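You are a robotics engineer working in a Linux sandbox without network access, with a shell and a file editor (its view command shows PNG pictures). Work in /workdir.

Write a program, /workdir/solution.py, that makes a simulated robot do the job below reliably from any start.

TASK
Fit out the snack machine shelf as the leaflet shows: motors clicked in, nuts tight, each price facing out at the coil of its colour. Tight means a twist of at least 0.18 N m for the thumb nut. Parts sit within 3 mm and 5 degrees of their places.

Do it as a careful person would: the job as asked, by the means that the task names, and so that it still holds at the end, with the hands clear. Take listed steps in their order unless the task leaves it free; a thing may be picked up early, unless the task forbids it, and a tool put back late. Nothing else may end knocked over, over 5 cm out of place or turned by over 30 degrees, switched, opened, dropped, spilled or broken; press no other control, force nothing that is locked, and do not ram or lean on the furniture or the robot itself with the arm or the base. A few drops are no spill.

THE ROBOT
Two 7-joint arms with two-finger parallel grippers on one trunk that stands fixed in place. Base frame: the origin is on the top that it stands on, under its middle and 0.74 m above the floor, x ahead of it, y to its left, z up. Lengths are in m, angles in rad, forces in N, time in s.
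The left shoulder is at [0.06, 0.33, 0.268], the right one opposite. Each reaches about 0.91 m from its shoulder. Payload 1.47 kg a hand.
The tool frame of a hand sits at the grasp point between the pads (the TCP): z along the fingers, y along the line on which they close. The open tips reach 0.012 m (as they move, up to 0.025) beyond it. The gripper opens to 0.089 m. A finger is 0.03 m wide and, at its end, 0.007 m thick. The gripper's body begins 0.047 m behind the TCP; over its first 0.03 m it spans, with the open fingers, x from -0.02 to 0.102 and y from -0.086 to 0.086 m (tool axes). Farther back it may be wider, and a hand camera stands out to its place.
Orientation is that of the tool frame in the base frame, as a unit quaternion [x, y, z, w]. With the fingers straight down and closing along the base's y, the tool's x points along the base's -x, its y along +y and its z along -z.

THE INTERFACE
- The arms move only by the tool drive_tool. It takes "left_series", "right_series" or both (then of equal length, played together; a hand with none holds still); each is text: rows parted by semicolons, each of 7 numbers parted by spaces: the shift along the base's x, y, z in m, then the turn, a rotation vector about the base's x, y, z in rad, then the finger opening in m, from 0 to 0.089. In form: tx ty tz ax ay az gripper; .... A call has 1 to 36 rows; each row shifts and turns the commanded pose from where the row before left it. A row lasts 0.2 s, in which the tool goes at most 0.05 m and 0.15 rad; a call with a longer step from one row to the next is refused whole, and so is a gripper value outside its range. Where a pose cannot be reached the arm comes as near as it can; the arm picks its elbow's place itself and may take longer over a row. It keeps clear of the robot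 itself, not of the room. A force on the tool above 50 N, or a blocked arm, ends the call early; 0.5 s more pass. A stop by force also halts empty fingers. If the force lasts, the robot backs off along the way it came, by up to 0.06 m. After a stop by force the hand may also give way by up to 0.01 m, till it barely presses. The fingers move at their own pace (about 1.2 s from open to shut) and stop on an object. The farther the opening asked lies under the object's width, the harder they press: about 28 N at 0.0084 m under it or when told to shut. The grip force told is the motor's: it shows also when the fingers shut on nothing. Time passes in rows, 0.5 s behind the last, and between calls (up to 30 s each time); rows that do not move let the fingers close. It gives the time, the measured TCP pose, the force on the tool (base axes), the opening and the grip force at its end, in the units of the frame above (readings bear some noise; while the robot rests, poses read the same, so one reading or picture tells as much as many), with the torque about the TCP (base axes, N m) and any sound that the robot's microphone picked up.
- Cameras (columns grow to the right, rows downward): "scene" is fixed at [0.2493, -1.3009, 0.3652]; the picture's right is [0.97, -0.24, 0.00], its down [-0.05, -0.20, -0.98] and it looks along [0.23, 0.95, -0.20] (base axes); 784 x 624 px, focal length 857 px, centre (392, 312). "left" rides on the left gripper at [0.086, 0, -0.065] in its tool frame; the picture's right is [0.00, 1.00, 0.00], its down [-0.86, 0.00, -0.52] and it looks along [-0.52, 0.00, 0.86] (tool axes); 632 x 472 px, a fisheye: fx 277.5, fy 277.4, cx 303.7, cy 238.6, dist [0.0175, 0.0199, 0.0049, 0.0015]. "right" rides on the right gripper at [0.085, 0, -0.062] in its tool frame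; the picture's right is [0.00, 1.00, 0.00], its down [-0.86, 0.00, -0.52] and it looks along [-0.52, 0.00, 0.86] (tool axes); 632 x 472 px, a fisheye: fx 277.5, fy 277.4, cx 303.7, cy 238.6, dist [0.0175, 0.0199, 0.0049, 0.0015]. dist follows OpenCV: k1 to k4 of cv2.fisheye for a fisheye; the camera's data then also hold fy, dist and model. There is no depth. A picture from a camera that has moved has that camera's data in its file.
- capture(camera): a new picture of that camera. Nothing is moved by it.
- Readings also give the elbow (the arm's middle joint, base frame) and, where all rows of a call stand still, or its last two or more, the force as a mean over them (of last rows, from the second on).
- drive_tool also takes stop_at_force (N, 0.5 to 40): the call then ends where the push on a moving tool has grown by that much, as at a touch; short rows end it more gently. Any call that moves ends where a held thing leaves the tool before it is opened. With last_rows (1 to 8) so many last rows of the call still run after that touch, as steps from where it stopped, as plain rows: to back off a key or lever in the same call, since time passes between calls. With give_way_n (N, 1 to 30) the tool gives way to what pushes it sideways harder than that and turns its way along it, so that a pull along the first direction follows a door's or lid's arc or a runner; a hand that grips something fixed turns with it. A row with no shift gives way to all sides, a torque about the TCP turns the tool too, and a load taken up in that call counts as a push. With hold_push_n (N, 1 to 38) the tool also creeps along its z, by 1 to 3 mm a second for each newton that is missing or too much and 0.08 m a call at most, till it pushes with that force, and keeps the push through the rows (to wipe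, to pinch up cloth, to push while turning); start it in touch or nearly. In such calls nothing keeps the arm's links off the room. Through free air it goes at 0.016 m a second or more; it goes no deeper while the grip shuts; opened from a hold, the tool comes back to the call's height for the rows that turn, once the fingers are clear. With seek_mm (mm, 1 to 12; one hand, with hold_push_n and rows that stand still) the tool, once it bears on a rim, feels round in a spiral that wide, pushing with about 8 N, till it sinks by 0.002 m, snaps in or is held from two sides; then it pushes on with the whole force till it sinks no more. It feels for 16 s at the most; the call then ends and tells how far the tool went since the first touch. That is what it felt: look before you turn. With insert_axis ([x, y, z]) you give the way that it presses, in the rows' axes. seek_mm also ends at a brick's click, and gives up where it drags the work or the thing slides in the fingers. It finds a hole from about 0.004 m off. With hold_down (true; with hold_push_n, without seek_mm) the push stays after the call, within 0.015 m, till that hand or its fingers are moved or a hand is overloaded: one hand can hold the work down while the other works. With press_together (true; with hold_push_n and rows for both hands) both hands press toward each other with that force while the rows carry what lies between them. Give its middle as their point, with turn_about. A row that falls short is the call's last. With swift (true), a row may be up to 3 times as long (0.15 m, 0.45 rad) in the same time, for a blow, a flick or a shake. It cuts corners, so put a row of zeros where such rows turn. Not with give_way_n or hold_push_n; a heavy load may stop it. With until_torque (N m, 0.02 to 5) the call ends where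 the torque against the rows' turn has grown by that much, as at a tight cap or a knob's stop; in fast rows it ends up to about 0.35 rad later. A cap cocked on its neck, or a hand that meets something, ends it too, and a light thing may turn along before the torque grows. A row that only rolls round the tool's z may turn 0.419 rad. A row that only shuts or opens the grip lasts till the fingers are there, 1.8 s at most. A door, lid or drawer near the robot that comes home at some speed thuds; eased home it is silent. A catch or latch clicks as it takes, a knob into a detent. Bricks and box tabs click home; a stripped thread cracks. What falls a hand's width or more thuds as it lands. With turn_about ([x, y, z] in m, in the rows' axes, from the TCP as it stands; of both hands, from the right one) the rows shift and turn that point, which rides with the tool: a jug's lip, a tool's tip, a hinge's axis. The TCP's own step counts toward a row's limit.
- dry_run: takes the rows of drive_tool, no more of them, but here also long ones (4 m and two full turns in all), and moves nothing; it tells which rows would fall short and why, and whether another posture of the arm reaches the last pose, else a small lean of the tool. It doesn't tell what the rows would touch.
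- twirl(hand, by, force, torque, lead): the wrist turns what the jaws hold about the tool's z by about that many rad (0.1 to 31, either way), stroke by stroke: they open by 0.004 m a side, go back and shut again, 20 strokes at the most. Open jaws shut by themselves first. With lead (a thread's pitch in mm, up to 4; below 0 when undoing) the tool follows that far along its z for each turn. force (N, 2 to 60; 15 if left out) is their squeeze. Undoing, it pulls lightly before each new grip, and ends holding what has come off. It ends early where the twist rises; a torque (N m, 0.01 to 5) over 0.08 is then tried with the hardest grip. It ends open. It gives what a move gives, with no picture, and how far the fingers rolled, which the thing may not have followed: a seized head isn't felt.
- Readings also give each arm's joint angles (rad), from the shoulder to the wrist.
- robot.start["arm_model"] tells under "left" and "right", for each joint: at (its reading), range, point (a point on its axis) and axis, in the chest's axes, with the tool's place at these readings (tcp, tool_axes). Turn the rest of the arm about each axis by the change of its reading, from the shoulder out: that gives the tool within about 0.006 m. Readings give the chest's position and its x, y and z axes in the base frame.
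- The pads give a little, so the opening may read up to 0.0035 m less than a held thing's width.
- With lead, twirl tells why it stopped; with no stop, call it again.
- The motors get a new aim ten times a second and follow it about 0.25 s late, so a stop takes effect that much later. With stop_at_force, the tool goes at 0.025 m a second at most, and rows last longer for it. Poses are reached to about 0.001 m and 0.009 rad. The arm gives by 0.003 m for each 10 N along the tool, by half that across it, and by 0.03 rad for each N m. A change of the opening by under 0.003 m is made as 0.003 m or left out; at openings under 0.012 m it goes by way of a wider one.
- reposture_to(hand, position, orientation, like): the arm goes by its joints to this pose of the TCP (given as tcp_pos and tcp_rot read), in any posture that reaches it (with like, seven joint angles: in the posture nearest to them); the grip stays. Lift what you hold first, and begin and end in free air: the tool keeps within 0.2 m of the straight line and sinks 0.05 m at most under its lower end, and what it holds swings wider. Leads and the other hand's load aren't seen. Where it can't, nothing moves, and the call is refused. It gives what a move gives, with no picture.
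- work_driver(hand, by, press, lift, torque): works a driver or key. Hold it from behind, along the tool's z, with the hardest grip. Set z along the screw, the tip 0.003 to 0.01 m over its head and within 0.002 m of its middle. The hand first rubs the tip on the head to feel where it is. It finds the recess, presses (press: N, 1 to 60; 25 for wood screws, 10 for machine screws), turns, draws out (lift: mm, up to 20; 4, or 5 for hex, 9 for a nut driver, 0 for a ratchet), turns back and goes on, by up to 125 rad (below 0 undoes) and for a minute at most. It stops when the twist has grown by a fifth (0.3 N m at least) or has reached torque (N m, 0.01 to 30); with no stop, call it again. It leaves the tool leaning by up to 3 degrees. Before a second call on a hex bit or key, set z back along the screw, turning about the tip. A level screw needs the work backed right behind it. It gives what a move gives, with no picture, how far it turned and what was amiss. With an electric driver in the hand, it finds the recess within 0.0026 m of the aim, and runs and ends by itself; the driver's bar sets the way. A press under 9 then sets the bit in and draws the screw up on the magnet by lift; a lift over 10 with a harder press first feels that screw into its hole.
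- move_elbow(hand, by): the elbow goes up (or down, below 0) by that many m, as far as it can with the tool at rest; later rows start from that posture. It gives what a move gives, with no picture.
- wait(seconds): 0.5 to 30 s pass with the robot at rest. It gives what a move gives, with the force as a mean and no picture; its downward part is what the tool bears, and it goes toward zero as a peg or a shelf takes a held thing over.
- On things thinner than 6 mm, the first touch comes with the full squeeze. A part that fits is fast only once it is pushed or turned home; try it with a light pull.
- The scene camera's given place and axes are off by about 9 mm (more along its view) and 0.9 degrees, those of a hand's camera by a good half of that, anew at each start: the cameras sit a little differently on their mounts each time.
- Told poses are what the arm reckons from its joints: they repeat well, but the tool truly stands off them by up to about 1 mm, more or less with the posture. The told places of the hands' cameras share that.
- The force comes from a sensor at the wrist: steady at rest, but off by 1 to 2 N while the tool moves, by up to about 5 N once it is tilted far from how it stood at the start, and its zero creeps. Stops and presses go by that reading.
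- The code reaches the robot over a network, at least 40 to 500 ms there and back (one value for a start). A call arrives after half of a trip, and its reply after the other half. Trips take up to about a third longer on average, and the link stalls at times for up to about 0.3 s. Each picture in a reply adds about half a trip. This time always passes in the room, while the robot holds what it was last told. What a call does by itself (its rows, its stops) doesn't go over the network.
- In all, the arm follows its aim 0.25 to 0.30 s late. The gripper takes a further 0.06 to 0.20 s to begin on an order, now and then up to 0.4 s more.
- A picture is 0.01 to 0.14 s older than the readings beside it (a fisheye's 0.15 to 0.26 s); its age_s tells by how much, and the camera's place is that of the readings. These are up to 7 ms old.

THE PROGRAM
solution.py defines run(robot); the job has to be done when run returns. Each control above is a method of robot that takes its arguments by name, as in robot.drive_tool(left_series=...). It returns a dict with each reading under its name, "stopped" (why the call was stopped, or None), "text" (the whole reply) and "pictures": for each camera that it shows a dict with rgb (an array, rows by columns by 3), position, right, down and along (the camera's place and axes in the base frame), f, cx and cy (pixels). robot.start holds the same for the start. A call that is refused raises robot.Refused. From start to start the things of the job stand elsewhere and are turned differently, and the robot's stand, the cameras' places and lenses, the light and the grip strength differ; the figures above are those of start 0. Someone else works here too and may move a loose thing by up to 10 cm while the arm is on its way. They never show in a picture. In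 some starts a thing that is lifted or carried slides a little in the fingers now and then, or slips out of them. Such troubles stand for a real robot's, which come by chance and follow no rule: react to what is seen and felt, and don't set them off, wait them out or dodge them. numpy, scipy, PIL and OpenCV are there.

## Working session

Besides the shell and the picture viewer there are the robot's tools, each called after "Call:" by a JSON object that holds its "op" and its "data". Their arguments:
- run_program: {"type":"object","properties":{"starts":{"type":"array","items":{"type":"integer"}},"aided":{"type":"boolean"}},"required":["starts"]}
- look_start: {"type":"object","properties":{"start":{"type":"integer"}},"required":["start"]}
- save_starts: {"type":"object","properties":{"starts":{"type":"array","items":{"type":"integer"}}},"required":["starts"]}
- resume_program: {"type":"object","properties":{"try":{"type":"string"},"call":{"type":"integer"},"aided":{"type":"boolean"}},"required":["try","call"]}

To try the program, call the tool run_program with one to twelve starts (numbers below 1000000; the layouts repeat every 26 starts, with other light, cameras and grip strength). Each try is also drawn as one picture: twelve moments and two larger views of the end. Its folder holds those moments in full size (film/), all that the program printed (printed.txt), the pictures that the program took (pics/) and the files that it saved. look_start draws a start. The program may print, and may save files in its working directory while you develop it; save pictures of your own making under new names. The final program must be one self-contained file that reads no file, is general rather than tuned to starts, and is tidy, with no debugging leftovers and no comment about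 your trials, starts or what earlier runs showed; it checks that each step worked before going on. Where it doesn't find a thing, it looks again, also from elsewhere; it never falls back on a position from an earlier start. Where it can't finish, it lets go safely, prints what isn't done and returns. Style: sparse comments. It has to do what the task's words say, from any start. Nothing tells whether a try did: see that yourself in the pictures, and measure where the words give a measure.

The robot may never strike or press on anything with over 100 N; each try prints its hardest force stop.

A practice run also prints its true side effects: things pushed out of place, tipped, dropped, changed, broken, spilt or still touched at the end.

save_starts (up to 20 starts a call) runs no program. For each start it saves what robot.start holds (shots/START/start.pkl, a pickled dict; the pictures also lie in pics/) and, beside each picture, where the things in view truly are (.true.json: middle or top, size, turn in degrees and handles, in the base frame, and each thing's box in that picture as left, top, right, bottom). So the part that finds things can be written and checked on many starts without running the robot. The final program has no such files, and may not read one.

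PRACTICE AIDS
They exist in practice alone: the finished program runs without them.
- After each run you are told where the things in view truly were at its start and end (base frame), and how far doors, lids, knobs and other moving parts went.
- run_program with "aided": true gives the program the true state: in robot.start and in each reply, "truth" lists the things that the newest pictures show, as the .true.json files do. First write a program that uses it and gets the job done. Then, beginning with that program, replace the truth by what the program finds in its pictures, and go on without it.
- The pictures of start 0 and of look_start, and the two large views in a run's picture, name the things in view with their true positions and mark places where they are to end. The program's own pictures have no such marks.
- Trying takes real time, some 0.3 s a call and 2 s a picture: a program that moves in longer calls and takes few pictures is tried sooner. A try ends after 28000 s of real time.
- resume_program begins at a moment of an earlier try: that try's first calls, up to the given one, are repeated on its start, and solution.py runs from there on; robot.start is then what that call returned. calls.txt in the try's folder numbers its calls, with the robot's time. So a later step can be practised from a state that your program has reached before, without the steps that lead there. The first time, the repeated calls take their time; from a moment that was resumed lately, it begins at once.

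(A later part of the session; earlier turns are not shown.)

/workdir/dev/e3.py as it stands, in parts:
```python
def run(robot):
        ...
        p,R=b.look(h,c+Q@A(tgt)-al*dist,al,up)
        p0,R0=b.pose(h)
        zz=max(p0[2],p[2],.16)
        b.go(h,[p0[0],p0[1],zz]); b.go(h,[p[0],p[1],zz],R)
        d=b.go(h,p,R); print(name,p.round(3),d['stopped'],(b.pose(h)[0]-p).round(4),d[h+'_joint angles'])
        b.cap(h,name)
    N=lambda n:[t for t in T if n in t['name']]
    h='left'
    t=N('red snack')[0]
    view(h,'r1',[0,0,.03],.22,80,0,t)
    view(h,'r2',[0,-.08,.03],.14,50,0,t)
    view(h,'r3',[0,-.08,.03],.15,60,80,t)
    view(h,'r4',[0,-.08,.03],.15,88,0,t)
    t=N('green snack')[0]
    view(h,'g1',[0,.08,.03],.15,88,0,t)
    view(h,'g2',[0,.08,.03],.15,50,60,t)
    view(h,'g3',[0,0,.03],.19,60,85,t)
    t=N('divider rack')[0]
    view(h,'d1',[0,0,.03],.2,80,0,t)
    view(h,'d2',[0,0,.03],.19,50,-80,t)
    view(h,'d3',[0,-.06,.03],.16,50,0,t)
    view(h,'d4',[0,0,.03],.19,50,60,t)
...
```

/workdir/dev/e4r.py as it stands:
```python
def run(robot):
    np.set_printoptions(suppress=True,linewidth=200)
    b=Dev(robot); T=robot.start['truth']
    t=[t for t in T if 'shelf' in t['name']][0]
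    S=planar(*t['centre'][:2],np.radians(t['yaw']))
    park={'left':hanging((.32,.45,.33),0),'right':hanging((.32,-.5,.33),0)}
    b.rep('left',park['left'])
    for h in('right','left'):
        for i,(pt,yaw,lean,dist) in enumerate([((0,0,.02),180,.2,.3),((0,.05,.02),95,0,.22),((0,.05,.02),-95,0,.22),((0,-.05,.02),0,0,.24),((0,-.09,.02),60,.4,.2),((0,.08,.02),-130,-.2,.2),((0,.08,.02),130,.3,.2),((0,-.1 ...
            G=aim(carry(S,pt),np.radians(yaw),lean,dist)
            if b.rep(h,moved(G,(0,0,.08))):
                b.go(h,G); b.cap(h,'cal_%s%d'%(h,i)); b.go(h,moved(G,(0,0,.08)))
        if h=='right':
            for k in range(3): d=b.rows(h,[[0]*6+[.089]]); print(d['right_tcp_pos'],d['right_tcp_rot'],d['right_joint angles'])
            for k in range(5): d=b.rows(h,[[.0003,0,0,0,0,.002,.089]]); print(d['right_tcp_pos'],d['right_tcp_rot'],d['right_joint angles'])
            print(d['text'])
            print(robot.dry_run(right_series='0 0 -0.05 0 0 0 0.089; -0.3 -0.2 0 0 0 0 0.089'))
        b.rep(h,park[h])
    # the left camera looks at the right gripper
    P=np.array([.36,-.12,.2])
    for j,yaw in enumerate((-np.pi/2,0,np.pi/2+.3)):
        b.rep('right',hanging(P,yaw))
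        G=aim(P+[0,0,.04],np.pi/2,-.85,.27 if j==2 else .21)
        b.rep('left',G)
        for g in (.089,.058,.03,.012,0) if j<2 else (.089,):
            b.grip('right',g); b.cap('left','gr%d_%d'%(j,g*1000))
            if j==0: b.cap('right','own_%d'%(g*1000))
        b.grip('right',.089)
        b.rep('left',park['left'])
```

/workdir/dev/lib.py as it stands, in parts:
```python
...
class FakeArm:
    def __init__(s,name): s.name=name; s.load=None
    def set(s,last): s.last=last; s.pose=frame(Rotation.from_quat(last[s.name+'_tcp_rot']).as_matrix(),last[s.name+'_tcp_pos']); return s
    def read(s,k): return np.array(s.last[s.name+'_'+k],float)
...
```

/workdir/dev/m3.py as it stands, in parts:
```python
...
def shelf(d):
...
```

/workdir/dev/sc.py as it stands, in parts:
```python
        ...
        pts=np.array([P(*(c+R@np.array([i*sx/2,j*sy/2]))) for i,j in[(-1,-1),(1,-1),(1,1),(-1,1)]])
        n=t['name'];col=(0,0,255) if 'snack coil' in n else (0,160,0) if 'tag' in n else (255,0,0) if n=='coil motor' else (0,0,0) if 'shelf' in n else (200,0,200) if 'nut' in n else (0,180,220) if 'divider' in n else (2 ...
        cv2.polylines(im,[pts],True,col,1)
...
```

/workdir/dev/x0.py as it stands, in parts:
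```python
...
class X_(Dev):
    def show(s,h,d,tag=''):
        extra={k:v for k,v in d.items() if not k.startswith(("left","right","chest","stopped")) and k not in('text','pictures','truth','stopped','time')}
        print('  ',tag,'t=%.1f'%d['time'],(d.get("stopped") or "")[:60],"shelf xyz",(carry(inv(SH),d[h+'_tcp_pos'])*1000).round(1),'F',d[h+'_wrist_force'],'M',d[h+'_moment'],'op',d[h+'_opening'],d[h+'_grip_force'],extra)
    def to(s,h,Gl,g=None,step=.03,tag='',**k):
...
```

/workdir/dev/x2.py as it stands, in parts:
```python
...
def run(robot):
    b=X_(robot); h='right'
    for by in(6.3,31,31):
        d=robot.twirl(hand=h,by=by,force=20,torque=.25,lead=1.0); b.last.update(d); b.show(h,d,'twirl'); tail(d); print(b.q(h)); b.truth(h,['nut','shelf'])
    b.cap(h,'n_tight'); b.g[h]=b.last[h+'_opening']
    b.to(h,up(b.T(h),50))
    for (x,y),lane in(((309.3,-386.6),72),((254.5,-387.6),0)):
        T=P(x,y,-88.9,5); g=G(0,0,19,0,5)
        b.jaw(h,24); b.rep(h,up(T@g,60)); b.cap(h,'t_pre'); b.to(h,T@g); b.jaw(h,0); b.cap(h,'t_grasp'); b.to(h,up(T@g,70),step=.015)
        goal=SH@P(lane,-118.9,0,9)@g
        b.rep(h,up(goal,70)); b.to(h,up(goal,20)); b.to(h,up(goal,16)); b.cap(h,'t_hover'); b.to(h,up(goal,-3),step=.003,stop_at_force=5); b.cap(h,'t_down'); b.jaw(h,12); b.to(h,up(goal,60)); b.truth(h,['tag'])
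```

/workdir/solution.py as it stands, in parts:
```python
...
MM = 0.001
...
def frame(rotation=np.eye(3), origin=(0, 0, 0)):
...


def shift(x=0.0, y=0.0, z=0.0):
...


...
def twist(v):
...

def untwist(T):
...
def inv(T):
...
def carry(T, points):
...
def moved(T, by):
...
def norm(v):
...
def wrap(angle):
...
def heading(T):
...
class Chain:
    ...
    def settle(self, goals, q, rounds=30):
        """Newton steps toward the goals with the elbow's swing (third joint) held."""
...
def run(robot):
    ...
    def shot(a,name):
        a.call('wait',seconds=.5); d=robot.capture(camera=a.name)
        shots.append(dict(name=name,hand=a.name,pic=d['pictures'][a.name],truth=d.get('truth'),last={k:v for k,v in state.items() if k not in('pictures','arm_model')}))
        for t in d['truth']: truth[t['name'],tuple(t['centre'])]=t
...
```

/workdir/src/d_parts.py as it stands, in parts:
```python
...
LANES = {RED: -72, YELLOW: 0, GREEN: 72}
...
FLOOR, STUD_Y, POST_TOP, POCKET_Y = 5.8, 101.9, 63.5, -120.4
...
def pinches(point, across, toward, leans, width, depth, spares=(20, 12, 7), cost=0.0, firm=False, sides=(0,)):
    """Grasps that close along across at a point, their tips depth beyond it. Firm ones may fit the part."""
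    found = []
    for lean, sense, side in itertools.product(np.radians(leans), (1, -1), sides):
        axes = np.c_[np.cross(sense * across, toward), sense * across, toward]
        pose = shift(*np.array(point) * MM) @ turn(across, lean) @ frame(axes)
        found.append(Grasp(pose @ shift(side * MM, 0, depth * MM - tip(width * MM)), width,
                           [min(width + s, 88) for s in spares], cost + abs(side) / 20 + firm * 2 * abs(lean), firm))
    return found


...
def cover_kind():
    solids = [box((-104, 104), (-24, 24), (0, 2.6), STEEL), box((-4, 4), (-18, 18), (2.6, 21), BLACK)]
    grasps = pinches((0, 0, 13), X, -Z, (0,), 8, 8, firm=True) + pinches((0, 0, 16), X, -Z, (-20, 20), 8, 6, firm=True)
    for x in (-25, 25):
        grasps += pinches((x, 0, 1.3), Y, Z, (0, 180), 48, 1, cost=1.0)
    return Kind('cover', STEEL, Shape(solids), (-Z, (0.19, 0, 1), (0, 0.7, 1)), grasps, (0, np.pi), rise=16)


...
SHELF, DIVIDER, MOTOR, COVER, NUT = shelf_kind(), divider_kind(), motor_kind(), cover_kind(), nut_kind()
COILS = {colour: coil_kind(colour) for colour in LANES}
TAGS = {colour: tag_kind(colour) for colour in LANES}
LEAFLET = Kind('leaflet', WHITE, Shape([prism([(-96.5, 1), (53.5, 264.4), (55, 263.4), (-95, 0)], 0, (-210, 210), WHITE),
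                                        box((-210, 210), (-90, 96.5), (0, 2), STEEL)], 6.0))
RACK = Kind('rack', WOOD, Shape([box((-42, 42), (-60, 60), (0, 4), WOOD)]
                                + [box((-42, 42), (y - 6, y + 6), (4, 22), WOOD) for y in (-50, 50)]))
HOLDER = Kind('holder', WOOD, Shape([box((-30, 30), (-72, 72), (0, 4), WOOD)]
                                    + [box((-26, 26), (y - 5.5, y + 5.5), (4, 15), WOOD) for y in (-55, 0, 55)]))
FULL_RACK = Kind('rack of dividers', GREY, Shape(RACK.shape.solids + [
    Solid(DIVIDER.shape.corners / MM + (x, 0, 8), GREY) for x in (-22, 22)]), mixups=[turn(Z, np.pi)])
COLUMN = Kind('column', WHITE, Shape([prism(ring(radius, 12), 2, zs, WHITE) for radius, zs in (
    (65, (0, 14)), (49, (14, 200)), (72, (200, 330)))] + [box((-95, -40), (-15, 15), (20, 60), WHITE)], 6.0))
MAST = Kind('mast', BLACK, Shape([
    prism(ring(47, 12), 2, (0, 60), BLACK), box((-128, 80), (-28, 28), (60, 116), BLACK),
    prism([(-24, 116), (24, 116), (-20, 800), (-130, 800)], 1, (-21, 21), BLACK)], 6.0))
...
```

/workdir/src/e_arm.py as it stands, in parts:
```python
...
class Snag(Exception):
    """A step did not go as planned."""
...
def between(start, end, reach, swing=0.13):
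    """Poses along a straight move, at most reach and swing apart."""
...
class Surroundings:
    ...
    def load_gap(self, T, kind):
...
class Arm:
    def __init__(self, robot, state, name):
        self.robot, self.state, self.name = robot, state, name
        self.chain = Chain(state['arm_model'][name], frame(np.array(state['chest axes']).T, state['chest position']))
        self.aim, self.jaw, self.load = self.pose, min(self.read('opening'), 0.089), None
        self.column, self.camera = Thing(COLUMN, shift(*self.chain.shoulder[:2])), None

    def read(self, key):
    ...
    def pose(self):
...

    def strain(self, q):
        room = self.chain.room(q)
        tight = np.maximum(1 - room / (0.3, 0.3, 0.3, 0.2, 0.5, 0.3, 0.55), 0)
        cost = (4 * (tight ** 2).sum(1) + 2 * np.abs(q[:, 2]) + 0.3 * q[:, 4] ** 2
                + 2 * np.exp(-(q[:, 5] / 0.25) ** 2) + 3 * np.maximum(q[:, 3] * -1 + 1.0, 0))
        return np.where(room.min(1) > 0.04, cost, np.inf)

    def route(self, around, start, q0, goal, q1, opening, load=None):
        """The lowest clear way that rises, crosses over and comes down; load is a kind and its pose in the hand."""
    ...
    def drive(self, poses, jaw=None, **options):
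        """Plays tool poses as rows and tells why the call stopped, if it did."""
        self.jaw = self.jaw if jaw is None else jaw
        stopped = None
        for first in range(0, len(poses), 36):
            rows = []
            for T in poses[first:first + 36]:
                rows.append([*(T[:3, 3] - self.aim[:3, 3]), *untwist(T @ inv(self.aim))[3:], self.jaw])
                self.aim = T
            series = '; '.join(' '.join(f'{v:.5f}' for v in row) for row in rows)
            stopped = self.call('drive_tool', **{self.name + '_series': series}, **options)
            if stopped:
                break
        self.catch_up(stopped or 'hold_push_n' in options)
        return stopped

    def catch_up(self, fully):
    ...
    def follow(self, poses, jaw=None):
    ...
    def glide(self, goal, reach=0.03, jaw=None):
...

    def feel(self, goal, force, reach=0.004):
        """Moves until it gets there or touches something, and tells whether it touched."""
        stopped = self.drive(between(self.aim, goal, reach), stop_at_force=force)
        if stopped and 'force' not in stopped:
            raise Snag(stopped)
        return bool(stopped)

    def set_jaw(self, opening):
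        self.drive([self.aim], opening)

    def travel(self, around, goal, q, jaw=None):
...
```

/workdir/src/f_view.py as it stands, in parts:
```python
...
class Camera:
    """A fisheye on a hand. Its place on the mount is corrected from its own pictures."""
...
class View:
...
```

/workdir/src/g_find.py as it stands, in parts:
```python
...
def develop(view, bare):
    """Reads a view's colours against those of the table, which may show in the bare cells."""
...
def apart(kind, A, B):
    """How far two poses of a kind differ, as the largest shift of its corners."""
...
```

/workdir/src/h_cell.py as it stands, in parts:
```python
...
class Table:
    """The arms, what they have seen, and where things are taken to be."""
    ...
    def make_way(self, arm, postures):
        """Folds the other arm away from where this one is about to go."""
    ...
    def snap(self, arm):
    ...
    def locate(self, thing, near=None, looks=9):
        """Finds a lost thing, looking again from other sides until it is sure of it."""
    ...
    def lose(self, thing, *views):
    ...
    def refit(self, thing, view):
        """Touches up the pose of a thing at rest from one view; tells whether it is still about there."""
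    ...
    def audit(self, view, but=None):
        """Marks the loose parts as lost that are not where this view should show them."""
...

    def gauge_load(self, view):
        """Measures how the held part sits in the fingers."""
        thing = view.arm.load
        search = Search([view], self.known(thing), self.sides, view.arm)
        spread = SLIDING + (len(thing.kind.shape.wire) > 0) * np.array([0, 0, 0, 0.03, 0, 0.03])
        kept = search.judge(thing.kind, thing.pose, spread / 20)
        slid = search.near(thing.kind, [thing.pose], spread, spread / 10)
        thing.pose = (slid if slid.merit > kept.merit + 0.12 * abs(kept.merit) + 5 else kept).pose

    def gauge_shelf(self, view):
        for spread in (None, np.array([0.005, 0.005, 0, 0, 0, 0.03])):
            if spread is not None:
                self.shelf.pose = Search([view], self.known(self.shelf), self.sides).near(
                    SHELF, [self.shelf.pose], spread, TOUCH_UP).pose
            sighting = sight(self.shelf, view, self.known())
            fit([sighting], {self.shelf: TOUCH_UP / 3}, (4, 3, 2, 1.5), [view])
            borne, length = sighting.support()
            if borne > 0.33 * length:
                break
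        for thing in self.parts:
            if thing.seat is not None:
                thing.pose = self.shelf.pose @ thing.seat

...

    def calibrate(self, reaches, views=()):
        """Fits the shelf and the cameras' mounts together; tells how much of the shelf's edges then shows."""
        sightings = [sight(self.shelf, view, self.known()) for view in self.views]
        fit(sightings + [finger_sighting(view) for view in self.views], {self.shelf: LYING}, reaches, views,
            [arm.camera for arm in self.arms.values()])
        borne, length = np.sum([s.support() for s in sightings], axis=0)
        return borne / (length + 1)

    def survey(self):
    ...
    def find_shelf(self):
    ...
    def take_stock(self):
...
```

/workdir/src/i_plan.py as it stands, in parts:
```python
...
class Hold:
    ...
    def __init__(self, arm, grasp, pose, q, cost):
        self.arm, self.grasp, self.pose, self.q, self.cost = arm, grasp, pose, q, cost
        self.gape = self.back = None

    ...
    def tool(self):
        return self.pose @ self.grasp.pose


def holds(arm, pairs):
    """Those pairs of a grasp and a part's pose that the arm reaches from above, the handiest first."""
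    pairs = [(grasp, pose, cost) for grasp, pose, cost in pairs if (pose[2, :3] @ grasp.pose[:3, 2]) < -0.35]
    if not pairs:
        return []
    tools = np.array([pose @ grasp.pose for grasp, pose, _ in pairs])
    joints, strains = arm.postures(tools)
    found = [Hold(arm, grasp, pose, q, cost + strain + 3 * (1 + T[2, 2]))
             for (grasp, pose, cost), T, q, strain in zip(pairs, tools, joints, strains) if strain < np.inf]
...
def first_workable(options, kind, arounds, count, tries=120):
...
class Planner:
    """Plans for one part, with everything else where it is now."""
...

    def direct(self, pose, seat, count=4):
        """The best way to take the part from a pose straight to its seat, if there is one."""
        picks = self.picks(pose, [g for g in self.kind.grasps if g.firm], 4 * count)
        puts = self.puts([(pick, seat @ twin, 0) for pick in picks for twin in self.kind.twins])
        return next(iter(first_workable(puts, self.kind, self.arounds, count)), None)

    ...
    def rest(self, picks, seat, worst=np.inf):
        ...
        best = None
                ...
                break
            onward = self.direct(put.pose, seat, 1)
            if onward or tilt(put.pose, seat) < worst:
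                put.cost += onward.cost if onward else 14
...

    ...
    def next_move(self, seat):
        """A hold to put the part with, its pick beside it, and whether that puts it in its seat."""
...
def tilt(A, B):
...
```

```bash
cd /workdir; python3 - <<'E'
import re
def sub(f,a,b,n=1):
    s=open(f).read(); assert s.count(a)>=1,(f,a); open(f,'w').write(s.replace(a,b) if n==0 else s.replace(a,b,n))
sub('src/d_parts.py',"[min(width + s, 88) for s in spares]","[np.clip(width + s, 12.5, 88) for s in spares]")
sub('src/d_parts.py',"""    grasps = pinches((0, 0, 13), X, -Z, (0,), 8, 8, firm=True) + pinches((0, 0, 16), X, -Z, (-20, 20), 8, 6, firm=True)
""","""    grasps = pinches((0, 0, 13), X, -Z, (0,), 8, 8, firm=True)
    grasps += pinches((0, 0, 16), X, -Z, (-15, 15, -30, 30), 8, 5, firm=True)
    grasps += pinches((0, 0, 16), Y, -Z, (0, -15, 15, -30, 30), 36, 5, cost=1.5, firm=True)
""")
sub('src/e_arm.py','''    def feel(self, goal, force, reach=0.004):
        """Moves until it gets there or touches something, and tells whether it touched."""
        stopped = self.drive(between(self.aim, goal, reach), stop_at_force=force)
''','''    def feel(self, goals, force, reach=0.004):
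        """Moves through the goals until it touches something, and tells whether it did."""
        stopped = self.drive([T for a, b in zip([self.aim, *goals], goals) for T in between(a, b, reach)], stop_at_force=force)
''')
sub('src/e_arm.py','''    def set_jaw(self''','''    def close_in(self, goal, way, last, force, beyond=0.0):
        """Feels its way to the goal, making up for its lag before the last stretch; tells how far short it stopped."""
        if not self.feel([moved(goal, -way * max(last + 0.006, 0.7 * (goal - self.aim)[:3, 3] @ way)), moved(goal, -way * (last + 0.004))], force):
            aim = goal @ inv(self.pose) @ self.aim
            self.feel([moved(aim, -way * last), moved(aim, way * beyond)], force, 0.002)
        return (goal - self.pose)[:3, 3] @ way

    def set_jaw(self''')
sub('src/e_arm.py','''    def strain(self, q):''','''    def nearby(self, goal, q):
        """The joint angles for a tool pose in the same posture as q, if there are any."""
        q, found = self.chain.settle(goal[None], q[None])
        return q[0] if found[0] and self.strain(q)[0] < np.inf else None

    def strain(self, q):''')
sub('src/i_plan.py',"self.gape = self.back = None","self.gape = self.back = self.lift = self.pick = None")
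sub('src/i_plan.py','''    def direct(self, pose, seat, count=4):''','''    def portable(self, put):
        """Whether there is a way from the pick to a clear place just above the put; sets how high that is."""
        arm, around, pick = put.arm, self.arounds[put.arm], put.pick
        put.lift = next((lift for lift in np.arange(0.014, 0.12, 0.004)
                         if around.load_gap(moved(put.pose, lift * Z), self.kind) > 0.006), 0.12)
        q = arm.nearby(put.hover, put.q)
        return q is not None and bool(arm.route(around, pick.tool, pick.q, put.hover, q, pick.grasp.width,
                                                (self.kind, inv(pick.grasp.pose))))

    def direct(self, pose, seat, count=4):''')
sub('src/i_plan.py',"return next(iter(first_workable(puts, self.kind, self.arounds, count)), None)","return next(filter(self.portable, first_workable(puts, self.kind, self.arounds, 2 * count)), None)")
sub('src/i_plan.py',"            if onward or tilt(put.pose, seat) < worst:","            if (onward or tilt(put.pose, seat) < worst) and self.portable(put):")
sub('src/i_plan.py','''        return self.pose @ self.grasp.pose

''','''        return self.pose @ self.grasp.pose

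    @property
    def poised(self):
        return self.tool @ shift(0, 0, -self.back)

    @property
    def hover(self):
        return moved(self.tool, self.lift * Z)

''')
E
cat > src/j_act.py <<'E'


# ---------------------------------------------------------------- handling a part

PUSH = {DIVIDER: 8, MOTOR: 5, COVER: 8, NUT: 3, **{kind: 4 for kind in COILS.values()}, **{kind: 12 for kind in TAGS.values()}}


class Errand:
    """One arm takes a part and puts it down again, on the table or in its seat."""

    def __init__(self, table, thing, put):
        self.table, self.thing, self.kind, self.arm, self.put, self.pick = table, thing, thing.kind, put.arm, put, put.pick

    def blame(self, penalty):
        key = self.arm, self.pick.grasp
        self.thing.failures[key] = self.thing.failures.get(key, 0) + penalty

    def size_up(self):
        """Goes to the part and checks that it and its neighbours are still where they were."""
        table, thing, arm, pick = self.table, self.thing, self.arm, self.pick
        table.make_way(arm, [pick.q, self.put.q])
        arm.travel(table.around(arm), pick.poised, arm.nearby(pick.poised, pick.q), max(pick.gape, 0.05))
        view = table.snap(arm)
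        if not table.refit(thing, view):
            table.lose(thing, view)
        table.audit(view, thing)
        if any(t.lost for t in table.parts) or apart(self.kind, thing.pose, pick.pose) > 0.006:
            raise Snag('something has moved')
        pick.pose = thing.pose

    def take(self):
        table, thing, arm, pick, width = self.table, self.thing, self.arm, self.pick, self.pick.grasp.width
        arm.set_jaw(pick.gape)
        short = arm.close_in(pick.tool, pick.tool[:3, 2], 0.02, 5)
        thing.haunts = [thing.pose, self.put.pose]
        if short < 0.0025:
            arm.set_jaw(0.0)
        if short >= 0.0025 or not max(0.5 * width, width - 0.004) < arm.read('opening') < width + 0.003:
            self.blame(2)
            arm.set_jaw(max(pick.gape, min(arm.read('opening') + 0.006, 0.089)))
            arm.glide(pick.poised, 0.015)
            table.lose(thing)
            raise Snag('the grasp missed')
        off = untwist(inv(arm.pose) @ pick.tool) * (1, 0, 1, 0, 1, 0)
        thing.pose, thing.arm, thing.tilted, arm.load = twist(off) @ inv(pick.grasp.pose), arm, False, thing

    def bring(self):
        arm, put = self.arm, self.put
        arm.glide(moved(arm.aim, 0.012 * Z), 0.004)
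        arm.travel(self.table.around(arm), put.hover, arm.nearby(put.hover, put.q))

    def let_go(self):
        thing, arm = self.thing, self.arm
        thing.pose, thing.arm, arm.load = arm.pose @ thing.pose, None, None
        arm.set_jaw(self.put.gape)
        arm.follow(between(arm.aim, arm.aim @ shift(0, 0, -0.015), 0.005)
                   + between(arm.aim @ shift(0, 0, -0.015), arm.aim @ shift(0, 0, -self.put.back), 0.02))
        arm.set_jaw(max(self.put.gape, 0.05))

    def set_down(self):
        table, thing, arm = self.table, self.thing, self.arm
        table.gauge_load(table.snap(arm))
        short = arm.close_in(self.put.pose @ inv(thing.pose), -Z, 0.008, 3, 0.002)
        self.let_go()
        thing.pose = self.put.pose
        if short > 0.004:
            table.lose(thing)

    def lower(self, seat):
        """Lowers the part into its seat; gives the tool's pose for that and how far short of it the part caught."""
        table, arm = self.table, self.arm
        view = table.snap(arm)
        table.gauge_load(view)
        table.gauge_shelf(view)
        goal = table.shelf.pose @ seat @ self.twin(seat) @ inv(self.thing.pose) @ inv(twist(view.error))
        arm.glide(moved(goal, (arm.aim[2, 3] - goal[2, 3]) * Z))
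        return goal, arm.close_in(goal, -Z, min(self.kind.rise, self.put.lift - 0.008), PUSH[self.kind], 0.003)

    def twin(self, seat):
        seated = self.table.shelf.pose @ seat
        return min(self.kind.twins, key=lambda twin: norm(untwist(inv(seated @ twin) @ self.put.pose)[3:]))

    def insert(self, seat):
        arm = self.arm
        for attempt in range(4):
            goal, short = self.lower(seat)
            if short > self.slack and attempt:
                arm.drive([arm.aim] * 5, hold_push_n=10, seek_mm=5, insert_axis=[0, 0, -1])
                short = arm.pose[2, 3] - goal[2, 3]
                if self.slack < short < 0.5 * self.kind.rise:
                    arm.feel([moved(arm.aim, -(short + 0.002) * Z)], PUSH[self.kind], 0.002)
                    short = arm.pose[2, 3] - goal[2, 3]
            if short <= self.slack and (self.kind is not MOTOR or self.click(goal)):
                return
            arm.glide(moved(arm.aim, (goal[2, 3] + self.put.lift - arm.aim[2, 3]) * Z), 0.01)
        self.blame(4)
        raise Snag('it does not go in')

    @property
    def slack(self):
        return 0.004 if self.kind is MOTOR else 0.0023

    def click(self, goal):
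        arm = self.arm
        for force in (20, 32, 40):
            arm.feel([moved(arm.aim, -(0.004 + force * 0.0003) * Z)], force, 0.002)
            if arm.state['heard'] and 'snap' in arm.state['heard']:
                return True
        return False

    def tighten(self):
        arm = self.arm
        for _ in range(4):
            stopped = arm.call('twirl', hand=arm.name, by=31, force=20, torque=0.25, lead=1.0)
            arm.catch_up(True)
            if stopped and 'torque asked' in stopped:
                return
        raise Snag('the nut does not get tight')
E
cat > src/k_job.py <<'E'


# ---------------------------------------------------------------- the job

STEPS = [(kind, shift(*np.array(place) * MM)) for kind, place in (
    *((DIVIDER, (x, -19.3, FLOOR)) for x in (-36, 36)),
    *((MOTOR, (x, 105.7, FLOOR)) for x in LANES.values()),
    *((COILS[colour], (x, 64, 6)) for colour, x in LANES.items()),
    (COVER, (0, STUD_Y, POST_TOP)),
    *((NUT, (x, STUD_Y, 73)) for x in (-36, 36)),
    *((TAGS[colour], (x, POCKET_Y, 9.5)) for colour, x in LANES.items()))]


class Job:
    def __init__(self, robot):
        self.table, self.done = Table(robot), 0

    def find_lost(self):
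        for thing in self.table.parts:
            if thing.lost:
                self.table.locate(thing, thing.middle)

    def plan(self, kind, seat):
        seated = self.table.shelf.pose @ seat
        loose = [t for t in self.table.parts if t.kind is kind and t.seat is None]
        for thing in sorted(loose, key=lambda t: tilt(t.pose, seated) + norm(t.middle - seated[:3, 3]) + 0.1 * sum(t.failures.values())):
            put, final = Planner(self.table, thing).next_move(seated)
            if put:
                return Errand(self.table, thing, put), final
        raise Snag('no way to take it')

    def attempt(self, kind, seat):
        """One errand toward a seat; tells whether the seat is then filled."""
        table = self.table
        self.find_lost()
        errand, final = self.plan(kind, seat)
        errand.size_up()
        errand.take()
        errand.bring()
        if not final:
            errand.set_down()
            return False
        errand.insert(seat)
        if kind is NUT:
            errand.tighten()
            seat = moved(seat, -0.006 * Z)
        errand.let_go()
        errand.thing.seat = seat
        table.gauge_shelf(table.snap(errand.arm))
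        return True

    def recover(self):
        for arm in self.table.arms.values():
            thing = arm.load
            if thing:
                thing.pose, thing.arm, arm.load = arm.pose @ thing.pose, None, None
                if arm.read('opening') > 0.0035:
                    raise Snag('still holding')
                self.table.lose(thing)
                arm.set_jaw(0.05)

    def fit(self, kind, seat):
        for _ in range(10):
            try:
                if self.attempt(kind, seat):
                    return
            except Snag as snag:
                print(f'{kind.name}: {snag}')
                self.recover()
        raise Snag('too many tries')

    def prepare(self):
        self.table.survey()
        self.table.find_shelf()
        self.table.take_stock()

    def work(self):
        while self.done < len(STEPS):
            self.fit(*STEPS[self.done])
            self.done += 1


def run(robot):
    job = Job(robot)
    try:
        job.prepare()
        job.work()
    except Snag as snag:
        print(f'Stopped: {snag}. Not done: ' + ', '.join(kind.name for kind, _ in STEPS[job.done:]))
E
cat > dev/z_dev.py <<'E'


# ================= development only
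import io, os, pickle, sys, time, traceback
np.set_printoptions(suppress=True, precision=2, linewidth=200)
KINDS = {k.name: k for k in (SHELF, DIVIDER, MOTOR, COVER, NUT, LEAFLET, RACK, HOLDER, FULL_RACK, COLUMN, MAST, *COILS.values(), *TAGS.values())}
GRASPS = {id(g): (k.name, i) for k in KINDS.values() for i, g in enumerate(k.grasps)}
DEV = dict(calls=0, job=None, views=0, log=None, truth=[])
RESUME = None


class Pk(pickle.Pickler):
    def persistent_id(s, o):
        if isinstance(o, Kind): return 'k', o.name
        if isinstance(o, Grasp): return ('g',) + GRASPS[id(o)]
        if isinstance(o, Counted): return 'r',
        if isinstance(o, Chain): return 'c', o.name
        if isinstance(o, View) and s.short: return 'v', o.file, o.arm, o.camera, o.error
        if isinstance(o, Camera): return 'm', o.name, o.picture, o.error, o.doubt, o.wood
    def reducer_override(s, o):
        if isinstance(o, type) and o.__name__ in ('Job', 'Table', 'Arm', 'Thing', 'Hold', 'Errand'): return eval, ('__import__("builtins").DEVG["%s"]' % o.__name__,)
        return NotImplemented
import builtins; builtins.DEVG = globals()


def load_view(file, arm, camera, error):
    d = pickle.load(open(file, 'rb')); v = View.__new__(View)
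    v.camera, v.arm, v.opening, v.told, v.error, v.layers, v.file = camera, arm, d['opening'], d['told'], error, {}, file
    v.image = cv2.imdecode(d['png'], 1); v.name = os.path.basename(file)[:-4]
    wood = camera.wood; camera.wood = d['wood']; develop(v, np.zeros(len(camera.rays), bool)); camera.wood = wood
    return v


def load_ck(file, robot=None, views=True):
    start = pickle.load(open(os.path.dirname(file) + '/model.pkl', 'rb')); cams = {}; memo = {}
    class Up(pickle.Unpickler):
        def persistent_load(s, p):
            if p[0] == 'k': return KINDS[p[1]]
            if p[0] == 'g': return KINDS[p[1]].grasps[p[2]]
            if p[0] == 'r': return robot
            if p[0] == 'c':
                c = Chain(start['arm_model'][p[1]], frame(np.array(start['chest axes']).T, start['chest position'])); c.name = p[1]; return c
            if p[0] == 'v':
                if p[1] not in memo: memo[p[1]] = load_view(os.path.dirname(file) + '/../' + p[1], *p[2:]) if views else None
                return memo[p[1]]
            if p[0] == 'm':
                if p[1] not in cams:
                    c = cams[p[1]] = Camera(dict(p[2], rgb=np.zeros((472, 632, 3)))); c.name, c.picture, c.error, c.doubt, c.wood = p[1:]
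                return cams[p[1]]
    return Up(open(file, 'rb')).load()


def log(*a):
    if DEV['log']: print('%d t%.0f c%.0f' % (DEV['calls'], DEV['job'].table.state['time'] if DEV['job'] else 0, time.process_time()), *a, file=DEV['log'], flush=True)
    elif DEV.get('echo'): print(*a)


def checkpoint(tag, **extra):
    if not DEV['log']: return
    st = DEV['job'].table.state; keep = {k: st.pop(k) for k in ('pictures', 'arm_model') if k in st}
    p = Pk(open('ck%04d_%s.pkl' % (DEV['calls'], tag), 'wb')); p.short = True
    p.dump(dict(job=DEV['job'], truth=DEV['truth'], **extra)); st.update(keep)


def pstr(T): return '%s r%s' % (np.round(T[:3, 3] * 1000, 1).tolist(), np.round(np.degrees(Rotation.from_matrix(T[:3, :3]).as_rotvec()), 1).tolist())


def vs_truth(thing):
    want = {'red coil': 'red snack', 'yellow coil': 'yellow snack', 'green coil': 'green snack', 'motor': 'coil motor', 'rack of dividers': 'rack'}.get(thing.kind.name, thing.kind.name)
    c = [t for t in DEV['truth'] if want in t['name'] and not (want == 'divider' and 'rack' in t['name'])]
    if not c or thing.arm: return ''
    t = min(c, key=lambda t: norm(thing.middle - t['centre']))
    return 'ERR %s yaw%.0f tilt %.0f/%.0f' % (np.round((thing.middle - t['centre']) * 1000).tolist(), np.degrees(wrap(heading(thing.pose) - np.radians(t['yaw']))), np.degrees(np.arccos(np.clip(thing.pose[2, 2], -1, 1))), t['tilt'])


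class Counted:
    def __init__(s, robot): s.robot, s.start, s.Refused = robot, robot.start, robot.Refused
    def __getattr__(s, name):
        def call(**a):
            DEV['calls'] += 1
            try: r = getattr(s.robot, name)(**a)
            except s.Refused as e:
                log('  !', name, 'REFUSED', str(e)[:200]); raise
            for t in r.get('truth') or []:
                DEV['truth'] = [u for u in DEV['truth'] if u['name'] != t['name'] or norm(np.subtract(u['centre'], t['centre'])) > 0.012] + [t]
            h = a.get('hand') or ('left' if 'left_series' in a else 'right' if 'right_series' in a else None)
            if h:
                log('  .', name[:5], h[0], '%dr' % (a.get(h + '_series', '').count(';') + 1), {k: v for k, v in a.items() if k in ('stop_at_force', 'seek_mm', 'hold_push_n')} or '', np.round(np.array(r[h + '_tcp_pos']) * 1000, 1).tolist(), 'F', r[h + '_wrist_force'], 'op %.1f' % (r[h + '_opening'] * 1000), r.get('heard') or '', (r['stopped'] or '')[:110], r['text'][-200:].replace('\n', '|') if name == 'twirl' or 'seek_mm' in a else '')
            return r
        return call


def spy(cls, name, after):
    f = getattr(cls, name)
    def g(s, *a, **k):
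        try: r = f(s, *a, **k)
        except Snag as e:
            if not getattr(e, 'told', 0): log('SNAG in', name, e)
            e.told = 1; raise
        after(s, r, *a); return r
    setattr(cls, name, g)


def before(cls, name, pre):
    f = getattr(cls, name)
    def g(s, *a, **k):
        pre(s, *a); return f(s, *a, **k)
    setattr(cls, name, g)


_camera = Camera.__init__
def _cam(s, picture): _camera(s, picture); s.picture = {k: v for k, v in picture.items() if k != 'rgb'}
Camera.__init__ = _cam


def _snap(s, v, arm):
    if not DEV['log']: return
    arm.camera.name = arm.name; v.file = os.path.basename(os.getcwd()) + '/v%04d.pkl' % DEV['calls']
    pickle.dump(dict(png=cv2.imencode('.png', v.image)[1], told=v.told, opening=v.opening, wood=arm.camera.wood), open('../' + v.file, 'wb'))
    log('snap', arm.name); checkpoint('snap')


def desc(t): return 'None' if t is None else '%s m%.0f l%.0f e%.2f c%.2f x%.0f %s %s' % (t.kind.name, t.merit, getattr(t, 'lead', -1), t.edge_share, t.colour_share, t.extent, 'TILTED' if t.tilted else '', vs_truth(t) or pstr(t.pose))
def gidx(h): return '%s g%d c%.1f gape%.0f back%.0f' % (h.arm.name, GRASPS[id(h.grasp)][1], h.cost, h.gape * 1000, h.back * 1000)
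spy(Table, 'snap', _snap)
spy(Table, 'search', lambda s, r, *a: log('search', desc(r)))
spy(Table, 'calibrate', lambda s, r, *a: log('calibrate %.2f' % r, vs_truth(s.shelf), [np.round(a.camera.error * 1000, 1).tolist() for a in s.arms.values()]))
spy(Table, 'refit', lambda s, r, t, v: log('refit', r, t.kind.name, pstr(t.pose @ inv(DEV['was'])).split(' r')[1], np.round((t.middle - carry(DEV['was'], t.kind.shape.middle)) * 1000, 1), vs_truth(t)))
before(Table, 'refit', lambda s, t, v: DEV.update(was=t.pose))
before(Table, 'gauge_load', lambda s, v: DEV.update(was=v.arm.load.pose))
spy(Table, 'gauge_load', lambda s, r, v: log('gauge_load', pstr(v.arm.load.pose @ inv(DEV['was']))))
before(Table, 'gauge_shelf', lambda s, v: DEV.update(was=s.shelf.pose))
spy(Table, 'gauge_shelf', lambda s, r, v: log('gauge_shelf', pstr(inv(DEV['was']) @ s.shelf.pose), 'view', pstr(twist(v.error))))
spy(Table, 'lose', lambda s, r, t, *a: log('LOSE', t.kind.name))
spy(Job, 'plan', lambda s, r, *a: log('PLAN', r[0].kind.name, 'final' if r[1] else 'rest', 'pick', gidx(r[0].pick), 'put', gidx(r[0].put), 'lift%.0f' % (r[0].put.lift * 1000)))
spy(Errand, 'lower', lambda s, r, *a: log('lower short %.1f' % (r[1] * 1000), 'off', pstr(inv(s.table.shelf.pose @ a[0]) @ s.arm.pose @ s.thing.pose)))
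before(Job, 'attempt', lambda s, *a: (log('ATTEMPT', s.done, a[0].name), checkpoint('try%02d' % s.done)))
for _c, _names in ((Errand, 'size_up take bring set_down insert tighten let_go'), (Job, 'attempt prepare recover find_lost')):
    for _n in _names.split():
        if hasattr(_c, _n): spy(_c, _n, lambda *a: None)
_job = Job.__init__
def _init(s, robot):
    if RESUME:
        ck = load_ck(RESUME, robot); s.__dict__.update(ck['job'].__dict__); DEV['truth'] = ck['truth']
        s.table.state.update({k: v for k, v in robot.start.items() if k != 'pictures'}); s.prepare = lambda: None
        Job.prepare = lambda s: None; del s.prepare
        DEV['calls'] = int(os.path.basename(RESUME)[2:6]); open('model.pkl', 'wb').write(open(os.path.dirname(RESUME) + '/model.pkl', 'rb').read())
    else:
        _job(s, robot); pickle.dump({k: v for k, v in robot.start.items() if k != 'pictures'}, open('model.pkl', 'wb'))
        for a in s.table.arms.values(): a.chain.name = a.name
    DEV['job'] = s
Job.__init__ = _init
_run = run
def run(robot):
    DEV['log'] = open('log.txt', 'w'); DEV['truth'] = list(robot.start.get('truth') or [])
    try: _run(Counted(robot))
    except Exception: log(traceback.format_exc()); print(traceback.format_exc()[-500:])
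    import resource
    log('END done', DEV['job'].done, 'MB', resource.getrusage(0).ru_maxrss // 1024); checkpoint('end')
E
cat > dev/mk.sh <<'E'
#!/bin/bash
cd /workdir; cat src/[a-y]_*.py dev/z_dev.py > solution.py
[ -n "$1" ] && echo "RESUME = '/workdir/$1'" >> solution.py
python3 -m py_compile solution.py
E
chmod +x dev/mk.sh; dev/mk.sh; time python3 -c "exec(open('solution.py').read())"; head -3 runs/015_start0/calls.txt; grep -n "capture" runs/015_start0/calls.txt | head -2
```

```text
1 1.0 s drive_tool
2 4.0 s reposture_to
3 4.8 s drive_tool
5:5 6.0 s capture
9:9 11.4 s capture
real	0m0.951s
user	0m1.046s
sys	0m0.133s
```

Call:
{"op": "run_program", "data": {"starts": [20,0], "aided": true}}

```text
start 20: the program ran to its end; ended at 361 s after 179 calls; force stops 4, the hardest at 56 N; side effects: vend motor1 is still touched; picture: runs/016_start20/film.png
truly, at the start (base frame, m): snack machine shelf middle [0.37, -0.1, 0.039], turned -90.0 degrees; lane divider middle [0.375, 0.38, 0.036], turned -96.0 degrees; lane divider middle [0.37, 0.337, 0.036], turned -96.0 degrees; red snack coil middle [0.535, 0.263, 0.028], turned 175.0 degrees; red price tag middle [0.365, -0.385, 0.021], turned -89.0 degrees; yellow snack coil middle [0.313, 0.259, 0.028], turned -86.0 degrees; yellow price tag middle [0.255, -0.387, 0.021], turned -89.0 degrees; green snack coil middle [0.304, 0.069, 0.028], turned -96.0 degrees; green price tag middle [0.31, -0.386, 0.021], turned -89.0 degrees; motor cover middle [0.477, -0.449, 0.011], turned -81.0 degrees; coil motor middle [0.171, -0.149, 0.02], turned 164.0 degrees; coil motor middle [0.258, -0.293, 0.029], turned -83.0 degrees; coil motor middle [0.516, -0.264, 0.02], turned -113.0 degrees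; thumb nut middle [0.326, -0.54, 0.008], turned 70.0 degrees; thumb nut middle [0.382, -0.484, 0.008], turned 155.0 degrees; leaflet middle [0.674, -0.1, 0.133], turned -90.0 degrees
truly, at the end (base frame, m): snack machine shelf middle [0.283, -0.159, 0.039], turned -90.0 degrees; lane divider middle [0.264, -0.196, 0.034], turned -90.0 degrees; lane divider middle [0.264, -0.124, 0.034], turned -90.0 degrees; red snack coil middle [0.535, 0.263, 0.028], turned 175.0 degrees; yellow snack coil middle [0.313, 0.259, 0.028], turned -86.0 degrees; green snack coil middle [0.304, 0.069, 0.028], turned -96.0 degrees; motor cover middle [0.477, -0.449, 0.011], turned -81.0 degrees; coil motor middle [0.137, -0.163, 0.02], turned -180.0 degrees; coil motor middle [0.442, -0.036, 0.074], turned -92.0 degrees; thumb nut middle [0.326, -0.54, 0.008], turned 70.0 degrees; leaflet middle [0.674, -0.1, 0.133], turned -90.0 degrees; divider rack middle [0.373, 0.359, 0.011], turned -97.0 degrees
motor: the arm fell short
motor: it does not go in
Stopped: still holding. Not done: motor, motor, motor, red coil, yellow coil, green coil, cover, thumb nut, thumb nut, red price tag, yellow price tag, green price tag

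start 0: the program ran to its end; ended at 127 s after 67 calls; force stops 0; side effects: none; picture: runs/016_start0/film.png
truly, at the start (base frame, m): snack machine shelf middle [0.407, -0.161, 0.039], turned -46.0 degrees; lane divider middle [0.158, 0.264, 0.036], turned -58.0 degrees; lane divider middle [0.181, 0.227, 0.036], turned -58.0 degrees; red snack coil middle [0.222, 0.017, 0.028], turned -45.0 degrees; red price tag middle [0.481, -0.397, 0.021], turned -47.0 degrees; yellow snack coil middle [0.158, 0.072, 0.028], turned -42.0 degrees; yellow price tag middle [0.401, -0.472, 0.021], turned -47.0 degrees; green snack coil middle [0.3, -0.023, 0.028], turned -46.0 degrees; green price tag middle [0.441, -0.435, 0.021], turned -47.0 degrees; motor cover middle [0.818, -0.274, 0.011], turned 171.0 degrees; coil motor middle [0.302, -0.483, 0.02], turned 77.0 degrees; coil motor middle [0.495, -0.295, 0.029], turned -35.0 degrees; coil motor middle [0.59, -0.254, 0.02], turned 28.0 degrees; thumb nut middle [0.594, -0.448, 0.008], turned -162.0 degrees; thumb nut middle [0.622, -0.387, 0.008], turned -25.0 degrees; leaflet middle [0.524, 0.09, 0.133], turned -48.0 degrees
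truly, at the end (base frame, m): snack machine shelf middle [0.407, -0.161, 0.039], turned -46.0 degrees; lane divider middle [0.158, 0.264, 0.036], turned -58.0 degrees; lane divider middle [0.181, 0.227, 0.036], turned -58.0 degrees; red snack coil middle [0.222, 0.017, 0.028], turned -45.0 degrees; red price tag middle [0.481, -0.397, 0.021], turned -47.0 degrees; yellow snack coil middle [0.158, 0.072, 0.028], turned -42.0 degrees; yellow price tag middle [0.401, -0.472, 0.021], turned -47.0 degrees; green snack coil middle [0.3, -0.023, 0.028], turned -46.0 degrees; green price tag middle [0.441, -0.435, 0.021], turned -47.0 degrees; motor cover middle [0.818, -0.274, 0.011], turned 171.0 degrees; coil motor middle [0.302, -0.483, 0.02], turned 77.0 degrees; coil motor middle [0.495, -0.295, 0.029], turned -35.0 degrees; coil motor middle [0.59, -0.254, 0.02], turned 28.0 degrees; thumb nut middle [0.594, -0.448, 0.008], turned -162.0 degrees; thumb nut middle [0.622, -0.387, 0.008], turned -25.0 degrees; price tag holder middle [0.441, -0.435, 0.008], turned -47.0 degrees
divider: no clear way
divider: no clear way
divider: no clear way
divider: no clear way
divider: no clear way
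divider: no clear way
divider: no clear way
divider: no clear way
divider: no clear way
divider: no clear way
Stopped: too many tries. Not done: divider, divider, motor, motor, motor, red coil, yellow coil, green coil, cover, thumb nut, thumb nut, red price tag, yellow price tag, green price tag
```

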